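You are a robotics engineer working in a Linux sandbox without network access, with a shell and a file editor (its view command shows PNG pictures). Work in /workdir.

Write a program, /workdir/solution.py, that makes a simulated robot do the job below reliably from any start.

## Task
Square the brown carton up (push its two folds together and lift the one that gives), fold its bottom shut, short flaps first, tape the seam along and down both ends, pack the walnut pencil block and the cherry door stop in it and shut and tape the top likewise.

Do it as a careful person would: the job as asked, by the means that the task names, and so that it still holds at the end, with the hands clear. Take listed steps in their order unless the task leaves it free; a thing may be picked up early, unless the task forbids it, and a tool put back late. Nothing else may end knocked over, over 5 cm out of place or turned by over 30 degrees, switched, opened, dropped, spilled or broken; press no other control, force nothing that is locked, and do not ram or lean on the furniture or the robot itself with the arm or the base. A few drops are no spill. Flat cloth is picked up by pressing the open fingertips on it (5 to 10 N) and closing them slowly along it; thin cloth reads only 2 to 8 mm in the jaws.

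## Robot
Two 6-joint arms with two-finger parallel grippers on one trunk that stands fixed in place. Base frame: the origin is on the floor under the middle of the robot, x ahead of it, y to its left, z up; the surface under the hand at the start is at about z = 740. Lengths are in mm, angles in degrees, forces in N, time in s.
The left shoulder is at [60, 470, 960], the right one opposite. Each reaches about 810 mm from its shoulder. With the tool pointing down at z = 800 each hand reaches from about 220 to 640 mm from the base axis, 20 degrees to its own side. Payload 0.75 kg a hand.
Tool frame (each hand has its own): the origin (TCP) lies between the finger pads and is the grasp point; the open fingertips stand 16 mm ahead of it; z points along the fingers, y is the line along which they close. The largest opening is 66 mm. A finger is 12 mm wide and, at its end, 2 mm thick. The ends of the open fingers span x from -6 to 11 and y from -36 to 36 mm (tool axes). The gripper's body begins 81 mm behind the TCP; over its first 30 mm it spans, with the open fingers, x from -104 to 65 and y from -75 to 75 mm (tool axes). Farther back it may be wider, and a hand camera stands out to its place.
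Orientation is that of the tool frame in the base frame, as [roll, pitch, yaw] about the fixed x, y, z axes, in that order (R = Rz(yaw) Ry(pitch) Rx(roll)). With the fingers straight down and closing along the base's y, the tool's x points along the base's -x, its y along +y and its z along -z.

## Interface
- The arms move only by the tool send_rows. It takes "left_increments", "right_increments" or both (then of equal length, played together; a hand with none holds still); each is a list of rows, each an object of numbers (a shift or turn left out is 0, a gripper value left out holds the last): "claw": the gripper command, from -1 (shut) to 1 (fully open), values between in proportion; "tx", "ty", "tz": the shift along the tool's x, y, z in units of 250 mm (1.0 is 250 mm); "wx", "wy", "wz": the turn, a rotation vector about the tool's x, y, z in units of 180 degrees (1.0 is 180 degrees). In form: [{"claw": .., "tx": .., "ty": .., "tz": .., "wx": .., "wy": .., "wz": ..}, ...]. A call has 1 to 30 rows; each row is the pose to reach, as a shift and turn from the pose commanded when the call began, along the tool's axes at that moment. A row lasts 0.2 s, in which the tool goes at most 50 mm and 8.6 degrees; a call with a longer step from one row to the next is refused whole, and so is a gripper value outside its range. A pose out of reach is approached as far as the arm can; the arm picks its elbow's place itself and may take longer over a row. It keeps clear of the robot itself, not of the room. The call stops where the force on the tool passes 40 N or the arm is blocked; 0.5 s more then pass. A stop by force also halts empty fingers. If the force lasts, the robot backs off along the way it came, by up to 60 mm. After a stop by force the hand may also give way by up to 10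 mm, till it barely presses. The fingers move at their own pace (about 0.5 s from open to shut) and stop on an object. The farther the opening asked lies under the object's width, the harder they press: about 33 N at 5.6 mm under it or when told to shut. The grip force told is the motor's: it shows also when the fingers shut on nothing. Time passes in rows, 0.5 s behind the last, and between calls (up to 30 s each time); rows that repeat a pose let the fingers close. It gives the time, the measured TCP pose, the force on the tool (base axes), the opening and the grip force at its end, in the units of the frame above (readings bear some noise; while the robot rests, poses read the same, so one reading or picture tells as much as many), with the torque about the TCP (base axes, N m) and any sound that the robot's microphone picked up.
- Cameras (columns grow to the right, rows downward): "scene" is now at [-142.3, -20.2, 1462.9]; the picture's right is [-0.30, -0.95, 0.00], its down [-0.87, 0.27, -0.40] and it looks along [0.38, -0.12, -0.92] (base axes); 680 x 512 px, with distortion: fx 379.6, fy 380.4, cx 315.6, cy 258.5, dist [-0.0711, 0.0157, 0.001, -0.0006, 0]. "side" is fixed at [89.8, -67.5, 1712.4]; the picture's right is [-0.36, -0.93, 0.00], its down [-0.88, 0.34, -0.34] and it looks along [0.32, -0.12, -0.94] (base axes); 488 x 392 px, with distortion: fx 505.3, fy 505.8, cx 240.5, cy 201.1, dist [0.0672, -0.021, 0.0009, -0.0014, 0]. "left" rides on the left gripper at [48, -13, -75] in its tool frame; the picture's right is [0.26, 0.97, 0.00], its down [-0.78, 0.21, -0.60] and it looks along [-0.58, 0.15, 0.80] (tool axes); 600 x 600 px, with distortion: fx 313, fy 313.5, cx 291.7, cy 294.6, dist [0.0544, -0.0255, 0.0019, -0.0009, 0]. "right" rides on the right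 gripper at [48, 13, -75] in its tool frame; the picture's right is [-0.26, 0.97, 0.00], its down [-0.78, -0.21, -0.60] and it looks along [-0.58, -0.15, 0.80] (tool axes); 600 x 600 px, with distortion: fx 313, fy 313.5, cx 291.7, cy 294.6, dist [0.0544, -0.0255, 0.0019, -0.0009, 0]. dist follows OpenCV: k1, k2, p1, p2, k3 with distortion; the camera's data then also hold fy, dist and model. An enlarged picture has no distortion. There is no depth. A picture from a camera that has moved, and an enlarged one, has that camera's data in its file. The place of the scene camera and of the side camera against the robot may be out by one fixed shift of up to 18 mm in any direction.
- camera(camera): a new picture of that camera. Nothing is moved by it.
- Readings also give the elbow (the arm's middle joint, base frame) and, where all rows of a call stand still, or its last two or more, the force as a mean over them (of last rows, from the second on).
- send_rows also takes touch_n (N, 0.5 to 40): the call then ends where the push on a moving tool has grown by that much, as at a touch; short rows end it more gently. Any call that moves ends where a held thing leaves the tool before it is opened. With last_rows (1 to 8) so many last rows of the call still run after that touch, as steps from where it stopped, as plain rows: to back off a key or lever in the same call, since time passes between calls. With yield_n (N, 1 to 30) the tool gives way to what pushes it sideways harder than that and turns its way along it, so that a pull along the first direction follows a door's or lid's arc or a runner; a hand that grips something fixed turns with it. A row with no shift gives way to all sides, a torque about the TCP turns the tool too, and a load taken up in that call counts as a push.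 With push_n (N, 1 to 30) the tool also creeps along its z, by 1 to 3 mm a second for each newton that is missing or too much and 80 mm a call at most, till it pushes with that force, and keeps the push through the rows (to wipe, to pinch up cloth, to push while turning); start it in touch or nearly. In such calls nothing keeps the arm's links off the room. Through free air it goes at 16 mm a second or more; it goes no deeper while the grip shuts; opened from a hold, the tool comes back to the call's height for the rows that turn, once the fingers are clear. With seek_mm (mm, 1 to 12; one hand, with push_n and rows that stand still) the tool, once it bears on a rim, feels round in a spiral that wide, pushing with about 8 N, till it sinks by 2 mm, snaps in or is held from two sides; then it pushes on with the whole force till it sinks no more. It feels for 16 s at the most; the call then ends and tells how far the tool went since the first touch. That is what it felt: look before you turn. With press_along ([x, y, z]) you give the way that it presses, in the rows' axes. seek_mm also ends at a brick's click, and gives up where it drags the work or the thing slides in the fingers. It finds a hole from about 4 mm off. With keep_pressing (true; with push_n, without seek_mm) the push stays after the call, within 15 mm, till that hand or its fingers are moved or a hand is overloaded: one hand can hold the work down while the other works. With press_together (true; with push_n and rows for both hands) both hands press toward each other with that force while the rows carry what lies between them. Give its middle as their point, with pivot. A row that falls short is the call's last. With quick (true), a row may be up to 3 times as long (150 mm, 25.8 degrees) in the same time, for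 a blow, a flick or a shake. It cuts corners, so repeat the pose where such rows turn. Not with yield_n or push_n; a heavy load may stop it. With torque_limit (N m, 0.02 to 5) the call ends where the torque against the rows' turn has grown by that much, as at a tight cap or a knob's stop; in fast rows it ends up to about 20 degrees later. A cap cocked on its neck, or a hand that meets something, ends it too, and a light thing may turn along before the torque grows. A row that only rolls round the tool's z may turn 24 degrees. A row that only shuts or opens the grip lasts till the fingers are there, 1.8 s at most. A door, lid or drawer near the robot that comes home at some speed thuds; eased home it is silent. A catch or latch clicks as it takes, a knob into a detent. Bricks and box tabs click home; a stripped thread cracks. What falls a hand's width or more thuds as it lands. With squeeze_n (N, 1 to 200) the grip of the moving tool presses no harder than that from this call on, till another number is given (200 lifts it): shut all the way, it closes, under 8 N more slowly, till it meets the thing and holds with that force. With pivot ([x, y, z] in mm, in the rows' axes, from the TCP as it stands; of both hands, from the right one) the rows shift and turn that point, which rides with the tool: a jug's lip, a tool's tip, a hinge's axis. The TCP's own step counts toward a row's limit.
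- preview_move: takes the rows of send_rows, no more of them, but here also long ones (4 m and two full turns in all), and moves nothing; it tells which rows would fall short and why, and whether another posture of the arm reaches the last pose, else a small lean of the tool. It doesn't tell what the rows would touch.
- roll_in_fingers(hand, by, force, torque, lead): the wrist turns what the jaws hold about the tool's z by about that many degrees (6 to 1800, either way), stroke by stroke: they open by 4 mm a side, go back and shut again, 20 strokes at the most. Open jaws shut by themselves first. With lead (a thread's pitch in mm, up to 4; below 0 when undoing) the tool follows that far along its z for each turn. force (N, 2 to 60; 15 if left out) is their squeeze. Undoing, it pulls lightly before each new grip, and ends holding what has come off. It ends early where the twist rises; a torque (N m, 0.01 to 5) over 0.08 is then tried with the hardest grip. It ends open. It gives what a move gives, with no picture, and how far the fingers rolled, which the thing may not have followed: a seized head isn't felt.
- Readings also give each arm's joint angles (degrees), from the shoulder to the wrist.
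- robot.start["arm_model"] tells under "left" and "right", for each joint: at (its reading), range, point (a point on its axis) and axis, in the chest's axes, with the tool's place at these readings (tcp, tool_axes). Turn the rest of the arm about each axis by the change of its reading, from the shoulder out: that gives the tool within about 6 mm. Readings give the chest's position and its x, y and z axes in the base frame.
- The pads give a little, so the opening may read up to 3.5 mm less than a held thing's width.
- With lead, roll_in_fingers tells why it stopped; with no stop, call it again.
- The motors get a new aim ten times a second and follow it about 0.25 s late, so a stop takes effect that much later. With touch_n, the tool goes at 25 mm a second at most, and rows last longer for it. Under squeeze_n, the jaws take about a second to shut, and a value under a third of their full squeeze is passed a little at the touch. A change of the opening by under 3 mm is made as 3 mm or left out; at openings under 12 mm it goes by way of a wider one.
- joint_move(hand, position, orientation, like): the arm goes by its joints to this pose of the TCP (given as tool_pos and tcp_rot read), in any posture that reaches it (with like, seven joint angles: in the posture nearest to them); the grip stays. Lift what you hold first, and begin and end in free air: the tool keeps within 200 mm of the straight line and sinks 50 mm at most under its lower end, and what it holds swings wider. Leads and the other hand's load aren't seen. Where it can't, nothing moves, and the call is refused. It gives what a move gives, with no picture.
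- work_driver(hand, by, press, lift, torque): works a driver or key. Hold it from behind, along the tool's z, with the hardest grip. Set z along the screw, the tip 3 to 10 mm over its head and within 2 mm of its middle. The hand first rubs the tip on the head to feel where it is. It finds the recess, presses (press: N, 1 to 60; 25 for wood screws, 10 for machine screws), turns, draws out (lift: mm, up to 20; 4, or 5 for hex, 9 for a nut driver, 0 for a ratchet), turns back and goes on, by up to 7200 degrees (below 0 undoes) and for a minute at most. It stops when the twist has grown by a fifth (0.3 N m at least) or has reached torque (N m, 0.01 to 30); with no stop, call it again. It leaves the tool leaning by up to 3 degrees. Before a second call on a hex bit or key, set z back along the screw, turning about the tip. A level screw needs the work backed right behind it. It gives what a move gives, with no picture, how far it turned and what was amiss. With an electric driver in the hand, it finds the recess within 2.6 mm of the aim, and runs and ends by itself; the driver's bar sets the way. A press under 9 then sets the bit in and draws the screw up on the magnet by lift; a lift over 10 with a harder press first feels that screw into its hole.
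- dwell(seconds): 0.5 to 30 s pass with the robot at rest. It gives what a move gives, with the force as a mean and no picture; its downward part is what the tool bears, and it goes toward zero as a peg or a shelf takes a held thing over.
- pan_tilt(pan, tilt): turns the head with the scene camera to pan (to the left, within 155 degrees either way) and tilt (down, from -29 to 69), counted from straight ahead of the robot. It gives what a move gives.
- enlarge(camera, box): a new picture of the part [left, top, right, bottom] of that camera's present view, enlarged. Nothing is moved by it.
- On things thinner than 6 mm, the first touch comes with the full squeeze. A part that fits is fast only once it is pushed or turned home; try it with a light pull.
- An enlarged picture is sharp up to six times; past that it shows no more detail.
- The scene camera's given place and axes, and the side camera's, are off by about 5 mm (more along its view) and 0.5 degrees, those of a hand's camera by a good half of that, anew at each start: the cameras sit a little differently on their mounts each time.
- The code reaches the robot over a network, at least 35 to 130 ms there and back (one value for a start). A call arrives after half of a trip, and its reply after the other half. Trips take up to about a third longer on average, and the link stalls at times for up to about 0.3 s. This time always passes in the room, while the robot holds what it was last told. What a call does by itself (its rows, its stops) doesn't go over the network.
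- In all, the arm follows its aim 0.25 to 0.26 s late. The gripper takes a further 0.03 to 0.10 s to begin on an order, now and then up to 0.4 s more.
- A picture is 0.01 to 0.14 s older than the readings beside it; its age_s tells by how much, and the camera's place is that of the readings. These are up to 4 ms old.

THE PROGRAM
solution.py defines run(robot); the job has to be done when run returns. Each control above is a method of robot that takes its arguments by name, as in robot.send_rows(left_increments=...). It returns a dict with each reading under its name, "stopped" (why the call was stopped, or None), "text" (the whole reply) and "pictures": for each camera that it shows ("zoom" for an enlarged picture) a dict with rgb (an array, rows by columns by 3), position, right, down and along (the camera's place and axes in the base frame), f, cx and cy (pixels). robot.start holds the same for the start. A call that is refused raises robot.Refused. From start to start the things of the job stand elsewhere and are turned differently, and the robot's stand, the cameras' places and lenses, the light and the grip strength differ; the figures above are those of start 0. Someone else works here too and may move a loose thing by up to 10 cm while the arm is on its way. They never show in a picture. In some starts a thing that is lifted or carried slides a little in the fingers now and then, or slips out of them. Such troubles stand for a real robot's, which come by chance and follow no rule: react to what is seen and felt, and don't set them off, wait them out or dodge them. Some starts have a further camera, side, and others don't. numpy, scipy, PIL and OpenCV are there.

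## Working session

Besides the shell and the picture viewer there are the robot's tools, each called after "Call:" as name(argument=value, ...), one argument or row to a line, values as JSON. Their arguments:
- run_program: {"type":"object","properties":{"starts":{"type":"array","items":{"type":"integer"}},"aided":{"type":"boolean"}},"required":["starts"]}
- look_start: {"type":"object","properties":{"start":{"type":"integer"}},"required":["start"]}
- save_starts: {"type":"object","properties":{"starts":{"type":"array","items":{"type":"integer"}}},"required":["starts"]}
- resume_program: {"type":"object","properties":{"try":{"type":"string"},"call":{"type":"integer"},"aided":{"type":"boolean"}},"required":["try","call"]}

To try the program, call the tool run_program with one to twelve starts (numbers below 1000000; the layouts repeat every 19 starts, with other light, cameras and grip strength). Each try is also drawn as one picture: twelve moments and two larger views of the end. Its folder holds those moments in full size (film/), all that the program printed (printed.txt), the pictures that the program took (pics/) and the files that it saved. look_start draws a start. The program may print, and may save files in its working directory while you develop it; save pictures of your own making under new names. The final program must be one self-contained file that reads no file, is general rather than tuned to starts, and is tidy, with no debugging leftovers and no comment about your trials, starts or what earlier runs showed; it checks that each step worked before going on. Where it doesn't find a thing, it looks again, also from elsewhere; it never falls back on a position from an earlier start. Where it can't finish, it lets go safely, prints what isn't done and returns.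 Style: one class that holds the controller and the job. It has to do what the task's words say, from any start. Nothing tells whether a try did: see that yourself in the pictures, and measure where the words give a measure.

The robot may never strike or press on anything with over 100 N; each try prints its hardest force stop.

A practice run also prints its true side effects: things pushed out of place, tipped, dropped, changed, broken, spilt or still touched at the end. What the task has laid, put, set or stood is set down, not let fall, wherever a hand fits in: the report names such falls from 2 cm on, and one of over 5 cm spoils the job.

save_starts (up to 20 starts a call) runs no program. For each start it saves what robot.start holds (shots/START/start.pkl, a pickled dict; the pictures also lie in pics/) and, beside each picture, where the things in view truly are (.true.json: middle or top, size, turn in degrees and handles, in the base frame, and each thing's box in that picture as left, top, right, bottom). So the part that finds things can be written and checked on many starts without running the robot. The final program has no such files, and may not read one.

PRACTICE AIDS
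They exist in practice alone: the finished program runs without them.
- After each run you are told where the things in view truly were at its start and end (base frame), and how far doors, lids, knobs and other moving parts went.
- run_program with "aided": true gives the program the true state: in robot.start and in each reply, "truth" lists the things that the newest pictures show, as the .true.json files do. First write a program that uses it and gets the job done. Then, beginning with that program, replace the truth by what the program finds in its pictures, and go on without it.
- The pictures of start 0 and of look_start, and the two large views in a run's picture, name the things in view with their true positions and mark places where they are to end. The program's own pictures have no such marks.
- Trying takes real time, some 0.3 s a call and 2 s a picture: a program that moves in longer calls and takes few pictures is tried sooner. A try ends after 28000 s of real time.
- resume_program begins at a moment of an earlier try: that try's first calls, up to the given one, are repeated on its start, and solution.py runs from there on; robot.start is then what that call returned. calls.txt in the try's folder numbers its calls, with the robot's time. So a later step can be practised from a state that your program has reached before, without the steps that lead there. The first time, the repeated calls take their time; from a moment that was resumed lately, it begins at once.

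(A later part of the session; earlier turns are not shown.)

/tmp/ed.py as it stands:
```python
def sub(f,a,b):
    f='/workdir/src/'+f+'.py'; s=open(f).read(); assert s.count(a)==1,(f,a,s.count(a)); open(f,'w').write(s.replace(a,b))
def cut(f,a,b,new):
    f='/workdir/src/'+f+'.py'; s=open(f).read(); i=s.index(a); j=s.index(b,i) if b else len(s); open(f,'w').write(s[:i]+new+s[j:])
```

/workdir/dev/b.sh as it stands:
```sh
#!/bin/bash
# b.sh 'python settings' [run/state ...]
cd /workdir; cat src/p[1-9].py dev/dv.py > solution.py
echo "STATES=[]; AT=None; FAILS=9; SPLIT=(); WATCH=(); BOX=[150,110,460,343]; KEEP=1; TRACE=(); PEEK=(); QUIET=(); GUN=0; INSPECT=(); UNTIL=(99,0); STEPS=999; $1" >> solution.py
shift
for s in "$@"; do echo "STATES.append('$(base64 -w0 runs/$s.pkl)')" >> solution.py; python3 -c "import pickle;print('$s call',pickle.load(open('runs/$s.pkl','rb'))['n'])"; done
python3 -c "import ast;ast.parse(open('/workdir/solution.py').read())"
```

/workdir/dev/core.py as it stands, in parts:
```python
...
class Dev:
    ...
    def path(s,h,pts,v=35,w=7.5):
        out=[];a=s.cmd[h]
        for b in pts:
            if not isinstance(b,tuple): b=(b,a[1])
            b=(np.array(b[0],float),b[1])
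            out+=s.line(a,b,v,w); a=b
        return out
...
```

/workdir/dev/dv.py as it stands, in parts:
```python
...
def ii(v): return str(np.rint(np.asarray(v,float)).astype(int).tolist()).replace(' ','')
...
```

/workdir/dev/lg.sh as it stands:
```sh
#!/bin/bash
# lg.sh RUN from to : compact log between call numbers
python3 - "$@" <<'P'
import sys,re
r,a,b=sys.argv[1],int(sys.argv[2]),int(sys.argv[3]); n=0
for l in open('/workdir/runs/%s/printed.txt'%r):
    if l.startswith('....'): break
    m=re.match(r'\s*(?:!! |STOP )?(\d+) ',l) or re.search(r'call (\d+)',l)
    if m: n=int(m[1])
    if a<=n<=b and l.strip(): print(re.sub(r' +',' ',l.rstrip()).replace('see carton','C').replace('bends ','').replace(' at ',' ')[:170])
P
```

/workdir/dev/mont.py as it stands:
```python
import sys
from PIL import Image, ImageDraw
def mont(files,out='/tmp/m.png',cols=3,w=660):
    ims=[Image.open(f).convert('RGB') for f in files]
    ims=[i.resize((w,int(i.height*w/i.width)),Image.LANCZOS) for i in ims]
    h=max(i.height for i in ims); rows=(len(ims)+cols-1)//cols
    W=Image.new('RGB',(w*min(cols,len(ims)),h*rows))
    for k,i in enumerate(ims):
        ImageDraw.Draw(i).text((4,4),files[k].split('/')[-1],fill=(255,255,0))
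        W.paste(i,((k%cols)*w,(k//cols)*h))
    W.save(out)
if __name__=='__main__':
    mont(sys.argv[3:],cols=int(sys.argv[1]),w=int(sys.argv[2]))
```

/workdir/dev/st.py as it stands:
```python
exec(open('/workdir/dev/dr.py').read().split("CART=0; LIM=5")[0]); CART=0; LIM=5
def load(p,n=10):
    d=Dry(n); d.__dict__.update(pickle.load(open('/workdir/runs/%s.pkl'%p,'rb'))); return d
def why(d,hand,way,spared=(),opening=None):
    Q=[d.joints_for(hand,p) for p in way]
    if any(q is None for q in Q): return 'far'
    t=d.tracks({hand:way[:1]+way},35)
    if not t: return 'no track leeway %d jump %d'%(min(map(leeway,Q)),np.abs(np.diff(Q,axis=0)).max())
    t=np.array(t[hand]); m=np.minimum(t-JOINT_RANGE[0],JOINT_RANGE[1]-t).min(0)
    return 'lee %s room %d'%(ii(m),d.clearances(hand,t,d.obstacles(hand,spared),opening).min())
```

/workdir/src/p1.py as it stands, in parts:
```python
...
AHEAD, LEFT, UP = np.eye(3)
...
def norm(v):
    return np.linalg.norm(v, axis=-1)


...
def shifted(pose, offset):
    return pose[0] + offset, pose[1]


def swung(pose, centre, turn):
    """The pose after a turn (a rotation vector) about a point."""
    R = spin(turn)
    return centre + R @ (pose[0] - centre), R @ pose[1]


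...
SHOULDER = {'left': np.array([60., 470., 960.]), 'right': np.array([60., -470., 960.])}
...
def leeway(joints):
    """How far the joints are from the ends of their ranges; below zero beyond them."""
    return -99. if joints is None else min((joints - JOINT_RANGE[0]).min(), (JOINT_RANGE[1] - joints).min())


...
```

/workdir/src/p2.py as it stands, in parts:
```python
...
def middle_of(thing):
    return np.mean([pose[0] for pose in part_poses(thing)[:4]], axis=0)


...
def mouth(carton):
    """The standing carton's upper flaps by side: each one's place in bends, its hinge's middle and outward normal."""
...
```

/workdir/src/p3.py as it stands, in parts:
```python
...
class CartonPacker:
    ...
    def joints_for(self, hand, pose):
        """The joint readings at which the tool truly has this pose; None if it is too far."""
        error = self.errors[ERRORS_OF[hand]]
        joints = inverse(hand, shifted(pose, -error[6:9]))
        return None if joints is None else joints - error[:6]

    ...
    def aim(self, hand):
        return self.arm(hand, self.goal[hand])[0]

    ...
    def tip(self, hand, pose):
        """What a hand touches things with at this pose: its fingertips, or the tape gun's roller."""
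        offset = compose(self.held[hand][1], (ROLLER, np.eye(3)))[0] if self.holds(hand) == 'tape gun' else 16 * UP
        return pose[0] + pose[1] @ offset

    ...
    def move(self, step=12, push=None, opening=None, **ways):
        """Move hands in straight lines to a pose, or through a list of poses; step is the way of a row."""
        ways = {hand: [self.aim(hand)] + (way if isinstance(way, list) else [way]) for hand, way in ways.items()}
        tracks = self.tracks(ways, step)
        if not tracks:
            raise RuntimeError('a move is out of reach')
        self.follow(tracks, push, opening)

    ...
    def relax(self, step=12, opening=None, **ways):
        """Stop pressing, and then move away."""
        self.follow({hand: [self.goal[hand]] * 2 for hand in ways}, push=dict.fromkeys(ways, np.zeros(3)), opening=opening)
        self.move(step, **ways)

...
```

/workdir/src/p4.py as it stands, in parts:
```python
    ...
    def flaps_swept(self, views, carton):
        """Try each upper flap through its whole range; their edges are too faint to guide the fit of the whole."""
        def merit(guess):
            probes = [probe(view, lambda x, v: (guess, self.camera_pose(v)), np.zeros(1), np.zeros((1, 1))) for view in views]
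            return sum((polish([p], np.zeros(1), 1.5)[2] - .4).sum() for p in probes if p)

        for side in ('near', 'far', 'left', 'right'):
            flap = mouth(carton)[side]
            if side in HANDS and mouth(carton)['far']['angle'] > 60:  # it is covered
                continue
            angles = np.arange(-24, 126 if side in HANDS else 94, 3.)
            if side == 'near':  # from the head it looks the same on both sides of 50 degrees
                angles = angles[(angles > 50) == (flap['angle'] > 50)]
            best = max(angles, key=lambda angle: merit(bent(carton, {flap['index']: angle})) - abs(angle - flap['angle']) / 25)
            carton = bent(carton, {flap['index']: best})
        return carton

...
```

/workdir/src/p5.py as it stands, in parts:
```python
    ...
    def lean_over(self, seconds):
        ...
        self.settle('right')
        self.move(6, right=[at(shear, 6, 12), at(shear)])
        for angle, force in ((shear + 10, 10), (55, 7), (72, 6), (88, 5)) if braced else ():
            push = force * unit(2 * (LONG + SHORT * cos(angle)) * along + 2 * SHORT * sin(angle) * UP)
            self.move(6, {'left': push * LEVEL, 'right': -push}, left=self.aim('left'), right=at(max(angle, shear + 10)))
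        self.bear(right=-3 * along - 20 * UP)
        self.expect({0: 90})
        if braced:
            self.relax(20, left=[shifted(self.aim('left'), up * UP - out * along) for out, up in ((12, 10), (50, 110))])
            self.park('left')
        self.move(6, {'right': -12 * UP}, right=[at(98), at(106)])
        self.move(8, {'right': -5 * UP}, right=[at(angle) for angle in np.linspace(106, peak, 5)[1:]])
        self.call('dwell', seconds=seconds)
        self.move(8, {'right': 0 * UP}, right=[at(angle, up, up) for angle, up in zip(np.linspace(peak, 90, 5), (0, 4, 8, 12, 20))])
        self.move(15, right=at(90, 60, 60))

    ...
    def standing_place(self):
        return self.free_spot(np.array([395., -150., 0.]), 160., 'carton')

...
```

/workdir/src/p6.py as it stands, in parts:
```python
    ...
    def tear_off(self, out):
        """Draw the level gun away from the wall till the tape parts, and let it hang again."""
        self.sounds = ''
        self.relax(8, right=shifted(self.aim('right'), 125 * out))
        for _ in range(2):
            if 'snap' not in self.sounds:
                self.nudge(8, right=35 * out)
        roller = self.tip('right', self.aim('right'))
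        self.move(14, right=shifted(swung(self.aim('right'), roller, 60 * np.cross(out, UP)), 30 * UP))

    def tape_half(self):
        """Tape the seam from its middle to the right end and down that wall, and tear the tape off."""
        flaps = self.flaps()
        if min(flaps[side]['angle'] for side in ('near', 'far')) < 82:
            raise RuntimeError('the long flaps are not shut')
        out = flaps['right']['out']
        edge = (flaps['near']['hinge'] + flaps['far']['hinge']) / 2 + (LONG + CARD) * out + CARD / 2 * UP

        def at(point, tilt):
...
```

Call:
resume_program(
  try="097_start139",
  call=347,
  aided=true,
)

```text
start 139: the program ran to its end; ended at 873 s after 44 calls; force stops 0; side effects: none; picture: runs/099_start139/film.png
truly, at the start (base frame, mm): brown carton middle [383.0, -276.0, 742.0], turned -82.0 degrees; walnut pencil block middle [554.0, -10.0, 759.0], turned -149.0 degrees; brown carton inside top [339.0, -282.0, 818.0], turned -82.0 degrees; cherry door stop middle [387.0, 123.0, 757.0], turned 87.0 degrees; brown carton back wall middle [403.0, -424.0, 751.0], turned to 178.0 degrees (shut 90.0, open 0.0); brown carton back bottom flap middle [315.0, -436.0, 751.0], turned to 0.0 degrees (shut 90.0, open 0.0); brown carton back top flap middle [491.0, -413.0, 751.0], turned to 0.0 degrees (shut 90.0, open 0.0); brown carton front bottom flap middle [295.0, -288.0, 742.0], turned to 0.0 degrees (shut 90.0, open 0.0); brown carton left wall middle [380.0, -246.0, 748.0], turned to 2.0 degrees (shut 90.0, open 0.0); brown carton left bottom flap middle [295.0, -257.0, 748.0], turned to 0.0 degrees (shut 90.0, open 0.0); brown carton front top flap middle [472.0, -264.0, 742.0], turned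 to 0.0 degrees (shut 90.0, open 0.0); brown carton left top flap middle [464.0, -235.0, 748.0], turned to 0.0 degrees (shut 90.0, open 0.0); red tape gun middle [436.0, -621.0, 769.0], turned 5.0 degrees
truly, at the end (base frame, mm): brown carton middle [298.0, -150.0, 866.0], turned -91.0 degrees; walnut pencil block middle [554.0, -10.0, 759.0], turned -149.0 degrees; brown carton inside top [375.0, -152.0, 911.0], turned -91.0 degrees; cherry door stop middle [387.0, 123.0, 757.0], turned 87.0 degrees; red tape gun middle [440.0, -624.0, 769.0], turned 7.0 degrees; brown carton right bottom flap middle [374.0, -221.0, 913.0], turned to 90.0 degrees (shut 90.0, open 0.0); brown carton left wall middle [377.0, -45.0, 866.0], turned to 89.7 degrees (shut 90.0, open 0.0); blue buffing cloth middle [651.0, 255.0, 758.0], its own corners [[542.0, 226.0, 741.0], [650.0, 252.0, 741.0], [771.0, 322.0, 741.0], [674.0, 191.0, 741.0]], 26% lying open; brown carton left bottom flap middle [376.0, -84.0, 913.0], turned to 90.0 degrees (shut 90.0, open 0.0)
truly, parts that move: brown carton back wall turns from 90 (shut) to 0 (open) degrees: 178 at the start, 45 to 178 on the way, 90.3 at the end; brown carton back bottom flap turns from 90 (shut) to 0 (open) degrees: 0 at the start, -14.1 to 90.3 on the way, 90.3 at the end; brown carton back top flap turns from 90 (shut) to 0 (open) degrees: 0 at the start, -0.7 to 8.2 on the way, 1.5 at the end; brown carton front bottom flap turns from 90 (shut) to 0 (open) degrees: 0 at the start, -2 to 90.3 on the way, 90.3 at the end; brown carton left wall turns from 90 (shut) to 0 (open) degrees: 2 at the start, 2 to 135 on the way, 89.7 at the end; brown carton left bottom flap turns from 90 (shut) to 0 (open) degrees: 0 at the start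, -0.4 to 137.4 on the way, 90 at the end; brown carton front top flap turns from 90 (shut) to 0 (open) degrees: 0 at the start, 0 to 2.7 on the way, 1.8 at the end; brown carton left top flap turns from 90 (shut) to 0 (open) degrees: 0 at the start, 0 to 0 on the way, 0 at the end
,98] [1,-91,0] pivot 88 across 0 dip 6 roller [383,-280,916]
    368 tape_half:30 R[385,-280,904] o[6,-2,-1] F[0,0,-2] w21.8 
    369 tape_half:31 R[381,-276,904] o[3,3,-1] F[1,-4,-3] w21.8 
    370 heard: rip
    370 tape_half:31 R[382,-274,906] o[3,2,1] F[2,-7,-6] w21.8 
    371 heard: rip
    371 tape_half:32 R[383,-272,865] o[5,3,4] F[-3,-4,-1] w21.8 
    372 tear_off:3 R[383,-275,861] o[4,1,0] F[-1,2,-3] w21.8 
    373 heard: snap
    373 tear_off:3 R[382,-403,860] o[7,-2,-1] F[-2,3,-2] w21.8 
    374 tear_off:8 R[376,-399,895] o[1,2,4] F[0,1,-5] w21.8 
    375 tape_half:34 L[385,-76,925] o[2,3,1] F[-2,3,4] w66.0 
    376 tape_half:34 L[384,-77,995] o[1,1,1] F[1,-1,-3] w66.0 
  379 see carton 0.71 at [374,-155,866] yaw -90 bends [89,90,90,90,90,2,0,0,0] true [90,90,90,90,90,?,?,0,0] err [-2,-3,0] [-1,-2,0]
  380 tape scene True [24,45,26,46,0,0,0,1]
== 8_0 return_gun call 380 t 846 cpu 8
  382 held 0.69 at [371,-412,1044] yaw 84 err [0,-1,-1] 0 tilt 88/88 in tool [1,16,100] [2,-91,0] pivot 88 across 0 dip 66 roller [375,-403,894]
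  391 see tape gun 0.67 at [441,-627,768] yaw 7 err [1,-3,-1] 0 tilt 0/0
== 8_1 mend_tail call 391 t 873 cpu 11



....................................................................................................................................................................................................................................................................................................................................................................................................................................................................................................................................................................................................................................................................................................................................................................................................................................................................................................................................................................................................................................................................................................................................................................................................................................................................................................................................................

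== end at (8, 1) call 391 t 873
```

Call:
resume_program(
  try="097_start136",
  call=527,
  aided=true,
)

```text
start 136: the program ran to its end; ended at 1449 s after 118 calls; force stops 0; side effects: none; picture: runs/100_start136/film.png
truly, at the start (base frame, mm): brown carton middle [434.0, -149.0, 742.0], turned -112.0 degrees; walnut pencil block middle [444.0, 143.0, 759.0], turned -122.0 degrees; brown carton inside top [393.0, -133.0, 818.0], turned -112.0 degrees; cherry door stop middle [318.0, 141.0, 757.0], turned -94.0 degrees; brown carton back bottom flap middle [296.0, -256.0, 751.0], turned to 0.0 degrees (shut 90.0, open 0.0); brown carton front bottom flap middle [352.0, -117.0, 742.0], turned to 0.0 degrees (shut 90.0, open 0.0); brown carton left bottom flap middle [366.0, -90.0, 748.0], turned to 0.0 degrees (shut 90.0, open 0.0); brown carton right bottom flap middle [289.0, -285.0, 744.0], turned to -0.0 degrees (shut 90.0, open 0.0); brown carton back wall middle [379.0, -289.0, 751.0], turned to 178.0 degrees (shut 90.0, open 0.0); brown carton left wall middle [445.0, -121.0, 748.0], turned to 2.0 degrees (shut 90.0, open 0.0); brown carton back top flap middle [461.0, -321.0, 751.0], turned to 0.0 degrees (shut 90.0, open 0.0); brown carton left top flap middle [524.0, -153.0, 748.0], turned to 0.0 degrees (shut 90.0, open 0.0); brown carton front top flap middle [517.0, -182.0, 742.0], turned to 0.0 degrees (shut 90.0, open 0.0)
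truly, at the end (base frame, mm): brown carton middle [318.0, -144.0, 792.0], turned 87.0 degrees; walnut pencil block middle [406.0, -166.0, 765.0], turned 175.0 degrees; brown carton inside top [395.0, -148.0, 748.0], turned 87.0 degrees; cherry door stop middle [392.0, -123.0, 763.0], turned 178.0 degrees; brown carton left top flap middle [391.0, -237.0, 874.0], turned to 25.4 degrees (shut 90.0, open 0.0); brown carton back top flap middle [472.0, -148.0, 881.0], turned to 0.4 degrees (shut 90.0, open 0.0); brown carton front top flap middle [319.0, -144.0, 881.0], turned to 0.8 degrees (shut 90.0, open 0.0); brown carton left wall middle [390.0, -253.0, 792.0], turned to 88.6 degrees (shut 90.0, open 0.0); brown carton back wall middle [472.0, -148.0, 792.0], turned to 91.4 degrees (shut 90.0, open 0.0); brown carton right top flap middle [400.0, -40.0, 877.0], turned to 0.0 degrees (shut 90.0, open 0.0); brown carton left bottom flap middle [391.0, -215.0, 746.0], turned to 89.9 degrees (shut 90.0, open 0.0); brown carton back bottom flap middle [434.0, -146.0, 742.0], turned to 90.2 degrees (shut 90.0, open 0.0); brown carton front bottom flap middle [356.0, -146.0, 742.0], turned to 90.2 degrees (shut 90.0, open 0.0); brown carton right wall middle [400.0, -40.0, 792.0], turned to 88.6 degrees (shut 90.0, open 0.0); brown carton right bottom flap middle [399.0, -78.0, 746.0], turned to 89.9 degrees (shut 90.0, open 0.0); carton leaflet middle [702.0, -127.0, 873.0], turned -106.0 degrees
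truly, parts that move: brown carton back bottom flap turns from 90 (shut) to 0 (open) degrees: 0 at the start, -14.1 to 90.4 on the way, 90.2 at the end; brown carton front bottom flap turns from 90 (shut) to 0 (open) degrees: 0 at the start, -2.4 to 90.3 on the way, 90.2 at the end; brown carton left bottom flap turns from 90 (shut) to 0 (open) degrees: 0 at the start, 0 to 137.5 on the way, 89.9 at the end; brown carton right bottom flap turns from 90 (shut) to 0 (open) degrees: -0 at the start, -0 to 136.9 on the way, 89.9 at the end; brown carton back wall turns from 90 (shut) to 0 (open) degrees: 178 at the start, 45.4 to 178 on the way, 91.4 at the end; brown carton left wall turns from 90 (shut) to 0 (open) degrees: 2 at the start, 2 to 134.6 on the way, 88.6 at the end; brown carton back top flap turns from 90 (shut) to 0 (open) degrees: 0 at the start, -14 to 7.6 on the way, 0.4 at the end; brown carton left top flap turns from 90 (shut) to 0 (open) degrees: 0 at the start, 0 to 50.8 on the way, 25.4 at the end
89 bends [89,90,90,91,90,-3,4,3,-2] true [89,?,?,90,?,1,0,1,?] err [3,-5,1]
  626 see carton 0.83 at [392,-216,792] yaw 89 bends [89,90,90,90,90,-3,4,3,-2] true [89,90,90,90,90,1,0,1,0] err [3,-5,1] [2,-6,0]
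    627 pinch_short_flap:15 R[409,-318,882] o[-1,2,0] F[0,0,2] w50.2 
    628 pinch_short_flap:16 R[409,-318,881] o[-2,2,-1] F[0,0,5] w2.3 
    629 draw_carton:4 R[414,-255,882] o[1,-1,0] F[-2,-3,-1] w2.3 
    630 draw_carton:6 R[415,-254,882] o[1,1,0] F[0,0,-1] w36.5 
    631 draw_carton:7 R[413,-251,938] o[-1,1,0] F[0,0,-2] w36.5 
  633 see carton 0.81 at [398,-152,792] yaw 88 bends [89,90,90,90,90,-3,4,3,-2] true [89,90,90,90,90,1,0,1,0] err [3,-6,1] [3,-6,0]
== 13_0 crease_short_flaps call 633 t 1422 cpu 31
  634 see carton 0.80 at [398,-152,793] yaw 88 bends [89,90,90,91,90,-3,2,3,87] true [89,?,?,?,?,?,?,1,0] err [3,-6,0] [2,-7,1]
  635 see carton 0.82 at [398,-152,792] yaw 88 bends [89,90,90,91,90,-3,2,4,87] true [89,?,?,?,?,?,?,1,0] err [3,-6,0] [2,-7,1]
  638 see carton 0.80 at [398,-152,792] yaw 88 bends [89,90,90,91,90,-3,2,4,87] true [89,90,90,90,90,1,0,1,0] err [3,-6,0] [2,-7,1]
== 13_1 fold_short_flaps call 645 t 1449 cpu 36



....................................................................................................................................................................................................................................................................................................................................................................................................................................................................................................................................................................................................................................................................................................................................................................................................................................................................................................................................................................................................................................................................................................................................................................................................................................................................................................................................................

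== end at (13, 1) call 645 t 1449
```

```bash
cd /workdir; dev/lg.sh 098_start134 156 193 | cut -c1-140; python3 dev/mont.py 4 480 $(ls runs/098_start134/p0*.jpg | sed -n 4,10p) runs/100_start136/v0634s.jpg
```

```text
== 4_1 square call 156 t 356 cpu 1
 157 C 0.86 [404,-278,772] yaw -88 [23,0,1,-1,0,1,0,0,0] true [23,0,0,0,0,0,0,0,0] err [1,0,0] [3,0,-1]
 161 C 0.86 [404,-278,771] yaw -88 [22,0,0,-1,0,1,0,0,0] true [22,0,0,0,0,0,0,0,0] err [2,0,0] [1,0,-1]
 163 lean_over:27 R[406,-473,802] o[1,1,1] F[1,0,1] w23.9 [22,0,0,0,0,0,0,0,0]
 165 lean_over:29 R[404,-435,796] o[1,-1,0] F[1,0,1] w23.9 [22,0,0,0,0,0,0,0,0]
 167 lean_over:32 L[398,-102,744] o[2,-3,2] F[0,6,2] w0.0 R[404,-422,822] o[0,0,3] F[3,-8,1] w22.8 [32,0,0,0,0,0,0,0,0]
 169 lean_over:32 L[398,-102,744] o[2,-3,2] F[-2,10,4] w0.0 R[405,-393,864] o[2,-8,3] F[3,-10,2] w23.2 [48,0,0,0,0,0,0,0,0]
 171 lean_over:32 L[399,-99,743] o[3,-1,1] F[0,4,0] w0.0 R[401,-350,882] o[-1,0,2] F[3,-4,1] w25.5 [72,0,0,0,0,0,0,0,0]
 173 lean_over:32 L[399,-100,743] o[3,-2,2] F[0,7,2] w0.0 R[405,-323,889] o[4,-10,1] F[2,-8,3] w25.1 [84,0,0,13,0,0,0,0,0]
 175 lean_over:33 R[405,-324,889] o[4,-12,1] F[4,-5,16] w25.1 [84,0,0,12,0,0,0,0,0]
 177 lean_over:36 L[398,-101,743] o[3,-2,2] F[0,1,4] w0.0 [84,0,0,12,0,0,0,0,0]
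STOP 178 stopped in row 4 (right hand): the held thing left the tool; the commanded pose is now the measured one
 180 lean_over:36 L[392,-49,863] o[-2,-1,11] F[2,-4,-3] w0.0 [83,0,0,1,0,0,0,0,0]
 181 heard: thud
 184 lean_over:38 R[393,-277,870] o[-6,-7,-12] F[-1,0,0] w23.9 [32,0,0,1,0,1,0,0,0]
 186 lean_over:39 R[396,-222,840] o[-3,-4,-6] F[-2,-1,1] w23.9 [32,0,0,1,0,1,0,0,0]
 189 lean_over:41 R[401,-327,906] o[0,1,-2] F[0,0,-2] w23.9 [32,0,0,1,0,1,0,0,0]
 191 lean_over:42 R[401,-367,945] o[-1,1,-2] F[1,0,-3] w23.9 [32,0,0,1,0,1,0,0,0]
 192 C 0.15 FAIL [406,-205,818] yaw -90 [96,0,0,-1,0,1,0,0,0] true [32,0,0,1,0,1,0,0,0] err [18,46,74] [1,-29,9]
 193 search carton 0.63 [422,-176,766] yaw -95 [14,0,0,0,0,1,0,0,0] true [32,0,0,1,0,1,0,0,0] err [27,-6,-34] [28,-2,-41]
```

View /tmp/m.png

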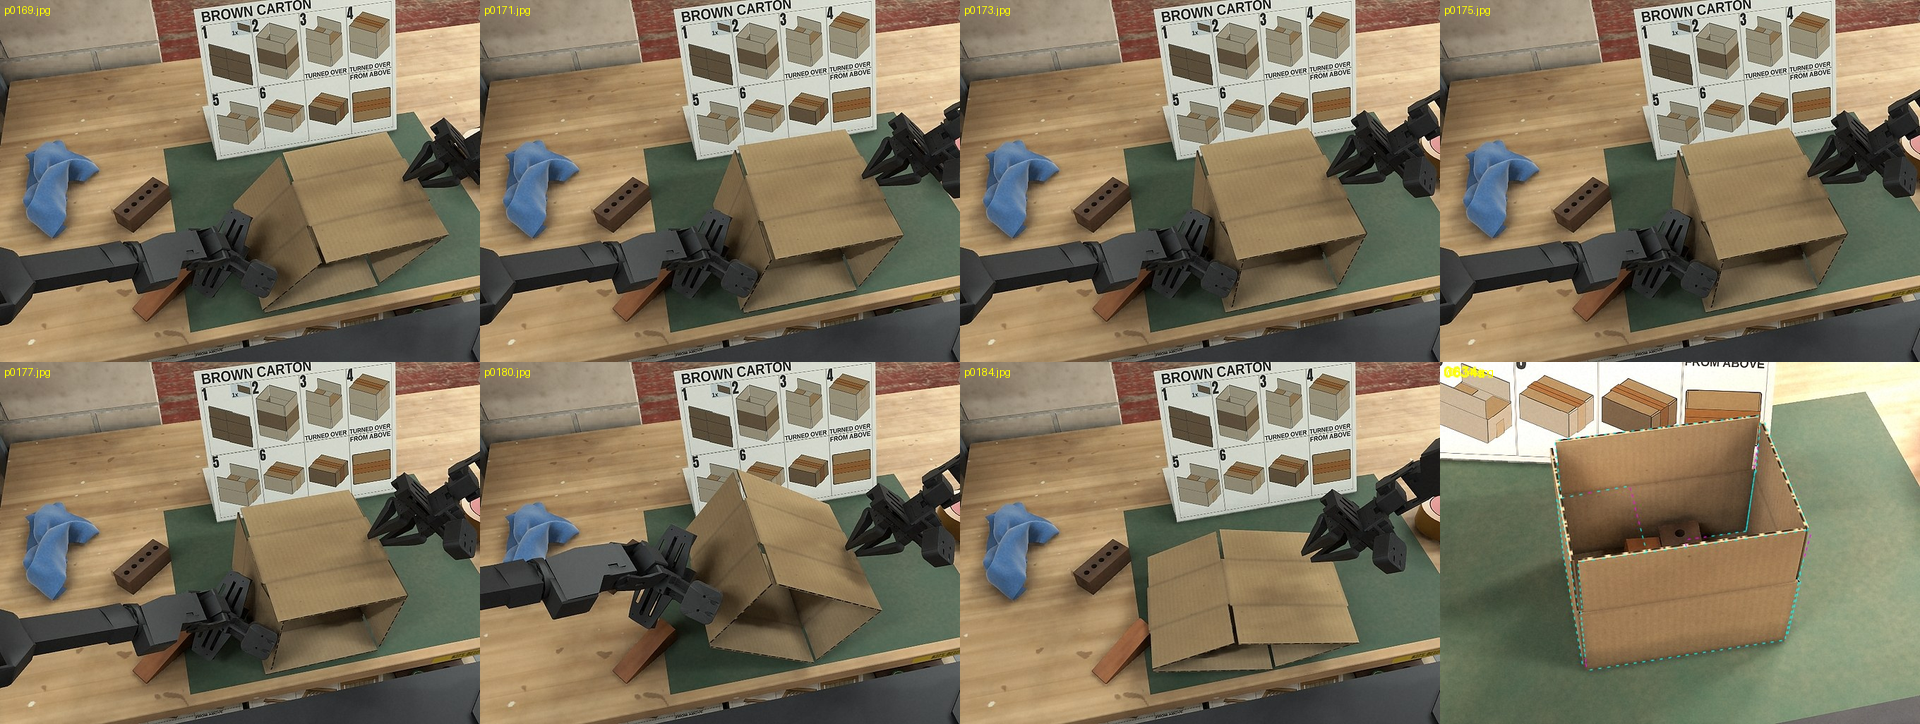

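```bash
cd /workdir; python3 - <<'P'
import sys; sys.path.insert(0,'/tmp')
from ed import *
sub('p5',"""            self.relax(20, left=[shifted(self.aim('left'), up * UP - out * along) for out, up in ((12, 10), (50, 110))])
""","""            back = self.aim('left')[1][:, 2]  # straight up, the hand's camera would catch in the carton's mouth
            self.relax(15, left=[shifted(self.aim('left'), up * UP - out * along - far * back)
                                 for out, far, up in ((12, 0, 8), (22, 55, 0), (45, 70, 60))])
""")
sub('p4',"""            if side == 'near':  # from the head it looks the same on both sides of 50 degrees
""","""            if side == 'near' or flap['angle'] < 12:  # the near one looks the same beyond 50 degrees, and none shuts by itself
""")
P
python3 - <<'P'
exec(open('/workdir/dev/st.py').read())
d=load('097_start143/s_fail668',10); s=d
f=mouth(s.things['carton']); out=f['right']['out']; print(middle_of(s.things['carton']),out, s.standing_place())
st=s.aim('right'); r=s.tip('right',st); print(r)
for rise in (0,15,30,45,60):
  print(rise,[(far,ii(norm(p[0]-200*p[1][:,2]-SHOULDER['right'])),None if q is None else ii(q)) for far in (0,60,125,195) for p in [shifted(swung(st,r,rise*np.cross(out,UP)),far*out)] for q in [s.joints_for('right',p)]])
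P
```

```text
[ 441.8 -144.8  866.5] [ 0.1 -1.   0. ] [ 385. -120.    0.]
[ 450.8 -260.7  861.1]
0 [(0, '473', '[-29,41,88,68,114,-46]'), (60, '507', '[-35,46,77,66,120,-42]'), (125, '550', '[-40,55,60,67,128,-35]'), (195, '600', '[-45,73,23,79,139,-15]')]
15 [(0, '465', '[-25,26,90,62,107,-36]'), (60, '495', '[-31,32,81,59,114,-36]'), (125, '534', '[-37,40,67,58,122,-33]'), (195, '581', '[-42,52,43,62,132,-25]')]
30 [(0, '471', '[-17,15,89,54,100,-24]'), (60, '493', '[-24,20,82,52,107,-26]'), (125, '523', '[-31,26,71,50,115,-28]'), (195, '563', '[-37,37,54,50,124,-26]')]
45 [(0, '489', '[-5,9,83,42,96,-8]'), (60, '500', '[-13,11,80,41,102,-14]'), (125, '519', '[-21,16,73,40,109,-19]'), (195, '548', '[-29,24,61,40,117,-23]')]
60 [(0, '517', '[10,9,73,27,96,9]'), (60, '515', '[1,9,74,28,100,1]'), (125, '521', '[-8,10,72,28,104,-7]'), (195, '536', '[-17,14,66,27,110,-15]')]
```

```bash
cd /workdir; python3 - <<'P'
import sys; sys.path.insert(0,'/tmp')
from ed import *
cut('p6',"        self.sounds = ''\n        self.relax(8, right=shifted(self.aim('right'), 125","    def tape_half",'''        self.sounds, start = '', self.aim('right')

        def at(far, rise):
            return shifted(swung(start, self.tip('right', start), rise * np.cross(out, UP)), far * out)

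        rise = next((rise for rise in (0, 15, 30) if leeway(self.joints_for('right', at(160, rise))) > 0), 45)
        for far in (125, 160, 195):
            self.relax(8, right=at(far, rise))
            if 'snap' in self.sounds:
                break
        self.move(14, right=shifted(at(far, 60), 30 * UP))

''')
P
cat dev/dr.py | head -70; (python3 dev/dr.py '[0,9]' > /tmp/a.txt 2>&1 & python3 dev/dr.py '[16,1]' > /tmp/b.txt 2>&1; wait); tail -n 8 /tmp/a.txt /tmp/b.txt | cut -c1-200
```

```text
import sys,pickle,glob,traceback,time
exec(compile(''.join(open(f).read() for f in sorted(glob.glob('/workdir/src/p[1-9].py'))),'job','exec'))
np.set_printoptions(precision=1,suppress=True,linewidth=220)
LAY=pickle.load(open('/workdir/dev/lay.pkl','rb'))
def ii(v): return str(np.rint(np.asarray(v,float)).astype(int).tolist()).replace(' ','')
EDGE=pickle.load(open('/workdir/dev/edge.pkl','rb'))
class Rob:
    Refused=KeyError
    def __init__(s,n): s.start={k:v for k,v in pickle.load(open(f'/workdir/shots/{n}/start.pkl','rb')).items() if k!='pictures'}
    def __getattr__(s,k): return lambda **a:dict(stopped=None,text='heard: rip snap')
class Dry(CartonPacker):
    def __init__(s,n): super().__init__(Rob(n)); s.lay=LAY[n]; s.nn=n; s.worst={}; s.rows=0; s.log=[]
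    def view(s,*a): return None
    def see(s,name,*a,**k): return True
    def find(s,name,**k):
        if name not in s.things: s.things[name]=lying(name,*s.lay[name])
        return s.things[name]
    def calibrate(s,c): pass
    def shows_tape(s,*a): return True
    def lies_inside(s,name):
        c=s.things['carton']; m=middle_of(c)*LEVEL+TABLE*UP; s.travel('right', tip_at(m + 215 * UP, pointing(heading(mouth(c)['far']['out']), 105)), FULL_OPENING, False); s.things[name]=lying(name,m[0],m[1]+25,0); return True
    def search(s,g,*a,**k): s.things[g[0]['name']]=g[0]; return True
    def see_gun(s,*c):
        s.call('dwell')
    def find_table_edge(s): s.table_edge=EDGE[s.nn]
    def pick(s,h,name,*a): s.target=name; super().pick(h,name,*a); s.log.append('%s%s'%(h[0],name[0]))
    def grasp(s,h,a,b): s.grip(**{h:0.}); s.reading[h+'_gripper_width']=(a+b)/2
    def follow(s,tracks,push=None,opening=None):
        s.opening.update(opening or {}); f=sys._getframe(1)
        while f.f_code.co_name in('move','nudge','bear','grip','relax','press','grasp','travel','park'): f=f.f_back
        key='%s:%d'%(f.f_code.co_name,f.f_lineno-f.f_code.co_firstlineno); N=max(map(len,tracks.values())); s.rows+=N+3
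        for k in sorted(set(list(range(0,N,2))+[N-1])):
            for h,t in tracks.items():
                s.goal[h]=t[min(k,len(t)-1)]; s.reading[h+'_joint angles']=np.insert(s.goal[h],2,0)
                if not s.held[h] and h in(opening or {}): s.reading[h+'_gripper_width']=s.opening[h]
            s.call('dwell')
            for h in tracks:
                q=[s.goal[h]]; m=dict(joint=leeway(q[0]),pitch=q[0][4]-4)
                m['arm']=s.clearances(h,q,s.arm_boxes(HANDS[h=='left']))[0]/2
                m['things']=s.clearances(h,q,[BASE_PLATE]+s.thing_boxes('carton',s.holds(h),getattr(s,'target',None)))[0]/2
                body=hand_skin(h,round(s.opening[h])); body=body[body[:,2]<-30]; p,R=s.pose(h)
                m['body']=distance([body@R.T+p],[TABLE_TOP]+(boxes_of(s.things['carton']) if 'carton' in s.things and CART else []))[0]/2
                for kk,v in m.items():
                    v=v*2 if kk in('arm','things','body') else v
                    if v<(LIM*2 if kk in('arm','things','body') else LIM): s.worst[(key,h[0],kk)]=min(v,s.worst.get((key,h[0],kk),99))
        s.push.update(push or {})
CART=0; LIM=5
if __name__=='__main__':
    exec(sys.argv[2] if len(sys.argv)>2 else '')
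    allw={}
    for n in eval(sys.argv[1]):
        d=Dry(n); t0=time.time(); out=[]
        try:
            for words,*steps in d.plan():
                for st in steps:
                    st(); nm=getattr(st,'func',st).__name__
                    if nm in('bring_near','stand_up','roll_over'): out.append(ii(middle_of(d.things['carton'])[:2]))
        except RuntimeError as e:
            tb=traceback.extract_tb(e.__traceback__); out.append('FAIL %s %s'%(e,['%s:%d'%(t.name,t.lineno) for t in tb[1:]]))
        print(n,'%.0fs rows %d'%(time.time()-t0,d.rows),*out,*[l for l in d.log if l!='rt'])
        for k,v in d.worst.items(): allw.setdefault(k,[]).append((round(v),n))
    for k,v in allw.items(): print(*k,len(v),sorted(v)[:4])
==> /tmp/a.txt <==
tape_half:18 r arm 2 [(6, 0), (6, 9)]
tape_half:20 r arm 2 [(6, 0), (6, 9)]
tape_half:22 r arm 2 [(9, 0), (9, 9)]
swivel:24 l joint 2 [(4, 0), (4, 9)]
lower_in:11 r things 2 [(1, 0), (1, 9)]
lower_in:13 r things 2 [(2, 0), (2, 9)]
swivel:26 r joint 2 [(4, 0), (4, 9)]
swivel:27 r joint 2 [(4, 0), (4, 9)]

==> /tmp/b.txt <==
tape_half:18 r arm 2 [(6, 1), (6, 16)]
tape_half:20 r arm 2 [(6, 1), (6, 16)]
tape_half:22 r arm 2 [(9, 1), (9, 16)]
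swivel:24 l joint 2 [(4, 1), (4, 16)]
lower_in:11 r things 2 [(1, 1), (1, 16)]
lower_in:13 r things 2 [(2, 1), (2, 16)]
swivel:26 r joint 2 [(4, 1), (4, 16)]
swivel:27 r joint 2 [(4, 1), (4, 16)]
```

```bash
cd /workdir; dev/b.sh "FAILS=9"
```

```text
(no output)
```

Call:
run_program(
  starts=[130,131,134,135,142,140,144,145,146,147,148,151],
  aided=true,
)

```text
start 130: the program ran to its end; ended at 1724 s after 716 calls; force stops 0; side effects: none; picture: runs/101_start130/film.png
truly, at the start (base frame, mm): brown carton middle [521.0, -337.0, 742.0], turned -92.0 degrees; walnut pencil block middle [579.0, 45.0, 759.0], turned 11.0 degrees; brown carton inside top [476.0, -336.0, 818.0], turned -92.0 degrees; cherry door stop middle [408.0, 71.0, 757.0], turned -91.0 degrees; brown carton back bottom flap middle [428.0, -485.0, 751.0], turned to 0.0 degrees (shut 90.0, open 0.0); brown carton front bottom flap middle [432.0, -335.0, 742.0], turned to 0.0 degrees (shut 90.0, open 0.0); brown carton left bottom flap middle [437.0, -305.0, 748.0], turned to 0.0 degrees (shut 90.0, open 0.0); brown carton back wall middle [517.0, -487.0, 751.0], turned to 178.0 degrees (shut 90.0, open 0.0); brown carton left wall middle [521.0, -307.0, 748.0], turned to 2.0 degrees (shut 90.0, open 0.0); brown carton back top flap middle [606.0, -490.0, 751.0], turned to 0.0 degrees (shut 90.0, open 0.0); brown carton left top flap middle [606.0, -310.0, 748.0], turned to 0.0 degrees (shut 90.0, open 0.0); brown carton front top flap middle [610.0, -340.0, 742.0], turned to 0.0 degrees (shut 90.0, open 0.0); red tape gun middle [489.0, -673.0, 769.0], turned -2.0 degrees
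truly, at the end (base frame, mm): brown carton middle [354.0, -217.0, 742.0], turned -63.0 degrees; walnut pencil block middle [579.0, 45.0, 759.0], turned 11.0 degrees; brown carton inside top [314.0, -237.0, 818.0], turned -63.0 degrees; cherry door stop middle [408.0, 71.0, 757.0], turned -91.0 degrees; red tape gun middle [489.0, -673.0, 769.0], turned -2.0 degrees; brown carton right bottom flap middle [361.0, -416.0, 744.0], turned to -0.0 degrees (shut 90.0, open 0.0); brown carton back bottom flap middle [343.0, -391.0, 751.0], turned to 0.0 degrees (shut 90.0, open 0.0); brown carton right wall middle [436.0, -377.0, 744.0], turned to 2.0 degrees (shut 90.0, open 0.0); brown carton back wall middle [423.0, -350.0, 751.0], turned to 178.0 degrees (shut 90.0, open 0.0); brown carton back top flap middle [502.0, -310.0, 751.0], turned to 0.0 degrees (shut 90.0, open 0.0); brown carton front bottom flap middle [275.0, -258.0, 742.0], turned to 0.0 degrees (shut 90.0, open 0.0)
truly, parts that move: brown carton back bottom flap turns from 90 (shut) to 0 (open) degrees: 0 at the start, 0 to 0 on the way, 0 at the end; brown carton front bottom flap turns from 90 (shut) to 0 (open) degrees: 0 at the start, 0 to 0 on the way, 0 at the end; brown carton left bottom flap turns from 90 (shut) to 0 (open) degrees: 0 at the start, 0 to 0 on the way, 0 at the end; brown carton back wall turns from 90 (shut) to 0 (open) degrees: 178 at the start, 178 to 178 on the way, 178 at the end; brown carton left wall turns from 90 (shut) to 0 (open) degrees: 2 at the start, 2 to 2 on the way, 2 at the end; brown carton back top flap turns from 90 (shut) to 0 (open) degrees: 0 at the start, 0 to 0 on the way, 0 at the end; brown carton left top flap turns from 90 (shut) to 0 (open)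 degrees: 0 at the start, 0 to 0.4 on the way, 0.4 at the end; brown carton front top flap turns from 90 (shut) to 0 (open) degrees: 0 at the start, 0 to 0 on the way, -0 at the end
] yaw -62 bends [2,-1,3,0,4,1,-1,0,0] true [2,0,0,0,?,0,0,0,?] err [-1,-5,2] [-2,-5,2]
  694 see carton 0.13 FAIL at [413,-279,748] yaw -89 bends [2,-1,3,0,4,1,-1,0,0] true [2,0,0,0,?,0,0,0,?] err [-7,-3,2] [72,16,2]
  695 search carton 0.84 at [385,-288,750] yaw -63 bends [2,-1,3,0,4,1,-1,0,0] true [?,0,0,?,?,?,0,?,?] err [-2,-4,4]
  696 see carton 0.78 at [385,-289,748] yaw -63 bends [2,-1,3,0,4,1,-1,0,0] true [?,0,0,?,?,?,0,?,?] err [-2,-5,2]
  702 see carton 0.76 at [386,-289,748] yaw -62 bends [2,-1,3,0,4,1,-1,0,0] true [2,0,0,0,?,0,0,0,?] err [-1,-5,2] [-2,-5,2]
!! 714 2_0 the carton does not slide into place bring_near:1205 [2,0,0,0,?,0,0,0,?]



....................................................................................................................................................................................................................................................................................................................................................................................................................................................................................................................................................................................................................................................................................................................................................................................................................................................................................................................................................................................................................................................................................................................................................................................................................................................................................................................................................
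!! 131 2_0 the carton does not slide into place bring_near:1205 [2,0,0,0,?,0,0,0,?]
!! 244 2_0 the carton does not slide into place bring_near:1205 [2,0,0,0,?,0,0,0,?]
!! 365 2_0 the carton does not slide into place bring_near:1205 [2,0,0,0,?,0,0,0,?]
!! 481 2_0 the carton does not slide into place bring_near:1205 [2,0,0,0,?,0,0,0,?]
!! 599 2_0 the carton does not slide into place bring_near:1205 [2,0,0,0,?,0,0,0,?]
!! 714 2_0 the carton does not slide into place bring_near:1205 [2,0,0,0,?,0,0,0,?]
== end at (2, 0) call 716 t 1724

start 131: the program ran to its end; ended at 2140 s after 943 calls; force stops 0; side effects: none; picture: runs/101_start131/film.png
truly, at the start (base frame, mm): brown carton middle [473.0, -161.0, 742.0], turned -96.0 degrees; walnut pencil block middle [560.0, 239.0, 759.0], turned 33.0 degrees; brown carton inside top [429.0, -156.0, 818.0], turned -96.0 degrees; cherry door stop middle [387.0, 183.0, 757.0], turned -175.0 degrees; brown carton left bottom flap middle [392.0, -122.0, 748.0], turned to 0.0 degrees (shut 90.0, open 0.0); brown carton front bottom flap middle [385.0, -152.0, 742.0], turned to 0.0 degrees (shut 90.0, open 0.0); brown carton back bottom flap middle [369.0, -301.0, 751.0], turned to 0.0 degrees (shut 90.0, open 0.0); brown carton left wall middle [477.0, -131.0, 748.0], turned to 2.0 degrees (shut 90.0, open 0.0); brown carton back wall middle [458.0, -310.0, 751.0], turned to 178.0 degrees (shut 90.0, open 0.0); brown carton left top flap middle [561.0, -140.0, 748.0], turned to 0.0 degrees (shut 90.0, open 0.0); brown carton front top flap middle [562.0, -171.0, 742.0], turned to 0.0 degrees (shut 90.0, open 0.0); brown carton back top flap middle [546.0, -320.0, 751.0], turned to 0.0 degrees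 (shut 90.0, open 0.0)
truly, at the end (base frame, mm): brown carton middle [485.0, -155.0, 792.0], turned -94.0 degrees; walnut pencil block middle [401.0, -130.0, 765.0], turned 173.0 degrees; brown carton inside top [409.0, -149.0, 748.0], turned -94.0 degrees; cherry door stop middle [396.0, -173.0, 763.0], turned -6.0 degrees; red tape gun middle [443.0, -491.0, 769.0], turned 3.0 degrees; brown carton right wall middle [400.0, -257.0, 792.0], turned to 89.0 degrees (shut 90.0, open 0.0); blue buffing cloth middle [651.0, 405.0, 758.0], its own corners [[542.0, 376.0, 741.0], [650.0, 402.0, 741.0], [771.0, 472.0, 741.0], [674.0, 341.0, 741.0]], 26% lying open; brown carton right top flap middle [403.0, -218.0, 839.0], turned to 90.0 degrees (shut 90.0, open 0.0); brown carton left wall middle [417.0, -43.0, 792.0], turned to 89.0 degrees (shut 90.0, open 0.0)
truly, parts that move: brown carton left bottom flap turns from 90 (shut) to 0 (open) degrees: 0 at the start, 0 to 136.9 on the way, 89.7 at the end; brown carton front bottom flap turns from 90 (shut) to 0 (open) degrees: 0 at the start, -2.2 to 90.3 on the way, 90 at the end; brown carton back bottom flap turns from 90 (shut) to 0 (open) degrees: 0 at the start, -14.2 to 90.3 on the way, 90 at the end; brown carton left wall turns from 90 (shut) to 0 (open) degrees: 2 at the start, 2 to 135 on the way, 89 at the end; brown carton back wall turns from 90 (shut) to 0 (open) degrees: 178 at the start, 45 to 178 on the way, 91 at the end; brown carton left top flap turns from 90 (shut) to 0 (open) degrees: 0 at the start, 0 to 133.6 on the way, 90 at the end; brown carton front top flap turns from 90 (shut) to 0 (open) degrees: 0 at the start, -0.2 to 90.3 on the way, 90.3 at the end; brown carton back top flap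 turns from 90 (shut) to 0 (open) degrees: 0 at the start, -14.4 to 90.3 on the way, 90.3 at the end
roller [401,-266,831]
    912 heard: rip
    914 heard: rip, snap, rip
    916 heard: snap
  922 see carton 0.61 at [404,-145,793] yaw -94 bends [88,90,90,90,90,90,90,90,90] true [89,90,90,?,90,90,90,90,90] err [-5,4,0] [-5,5,1]
  923 tape scene True [34,50,34,51,-1,1,-1,0]
== 17_0 return_gun call 923 t 2100 cpu 183
  925 held 0.63 at [388,-398,965] yaw 83 err [-3,6,-1] 0 tilt 89/89 in tool [0,6,107] [6,-91,-4] pivot 88 across 0 dip 71 roller [390,-402,816]
  935 see tape gun 0.69 at [439,-486,768] yaw 2 err [-4,5,-1] 0 tilt 0/0
== 17_1 mend_tail call 935 t 2128 cpu 186
  936 see carton 0.61 at [404,-145,792] yaw -94 bends [88,90,90,90,90,90,90,90,90] true [89,?,?,?,?,?,?,?,90] err [-5,4,0] [-5,5,1]
  938 tape right True [59,61,58,61,-2,0,-1,1]
== 18_0 check_seam call 939 t 2140 cpu 186
  940 see carton 0.61 at [404,-145,793] yaw -94 bends [88,90,90,90,90,90,90,90,90] true [89,90,90,90,90,90,90,90,90] err [-5,4,0] [-5,5,1]
  941 tape scene True [53,59,53,60,-1,1,-1,1]
  942 see carton 0.61 at [404,-145,793] yaw -94 bends [88,90,90,90,90,90,90,90,90] true [89,?,?,?,?,?,?,?,90] err [-5,4,0] [-5,5,1]
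  943 tape scene True [32,50,33,48,-1,1,-1,0]



....................................................................................................................................................................................................................................................................................................................................................................................................................................................................................................................................................................................................................................................................................................................................................................................................................................................................................................................................................................................................................................................................................................................................................................................................................................................................................................................................................

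== end at (99, 0) call 943 t 2140

start 134: the program ran to its end; ended at 2006 s after 914 calls; force stops 0; side effects: none; picture: runs/101_start134/film.png
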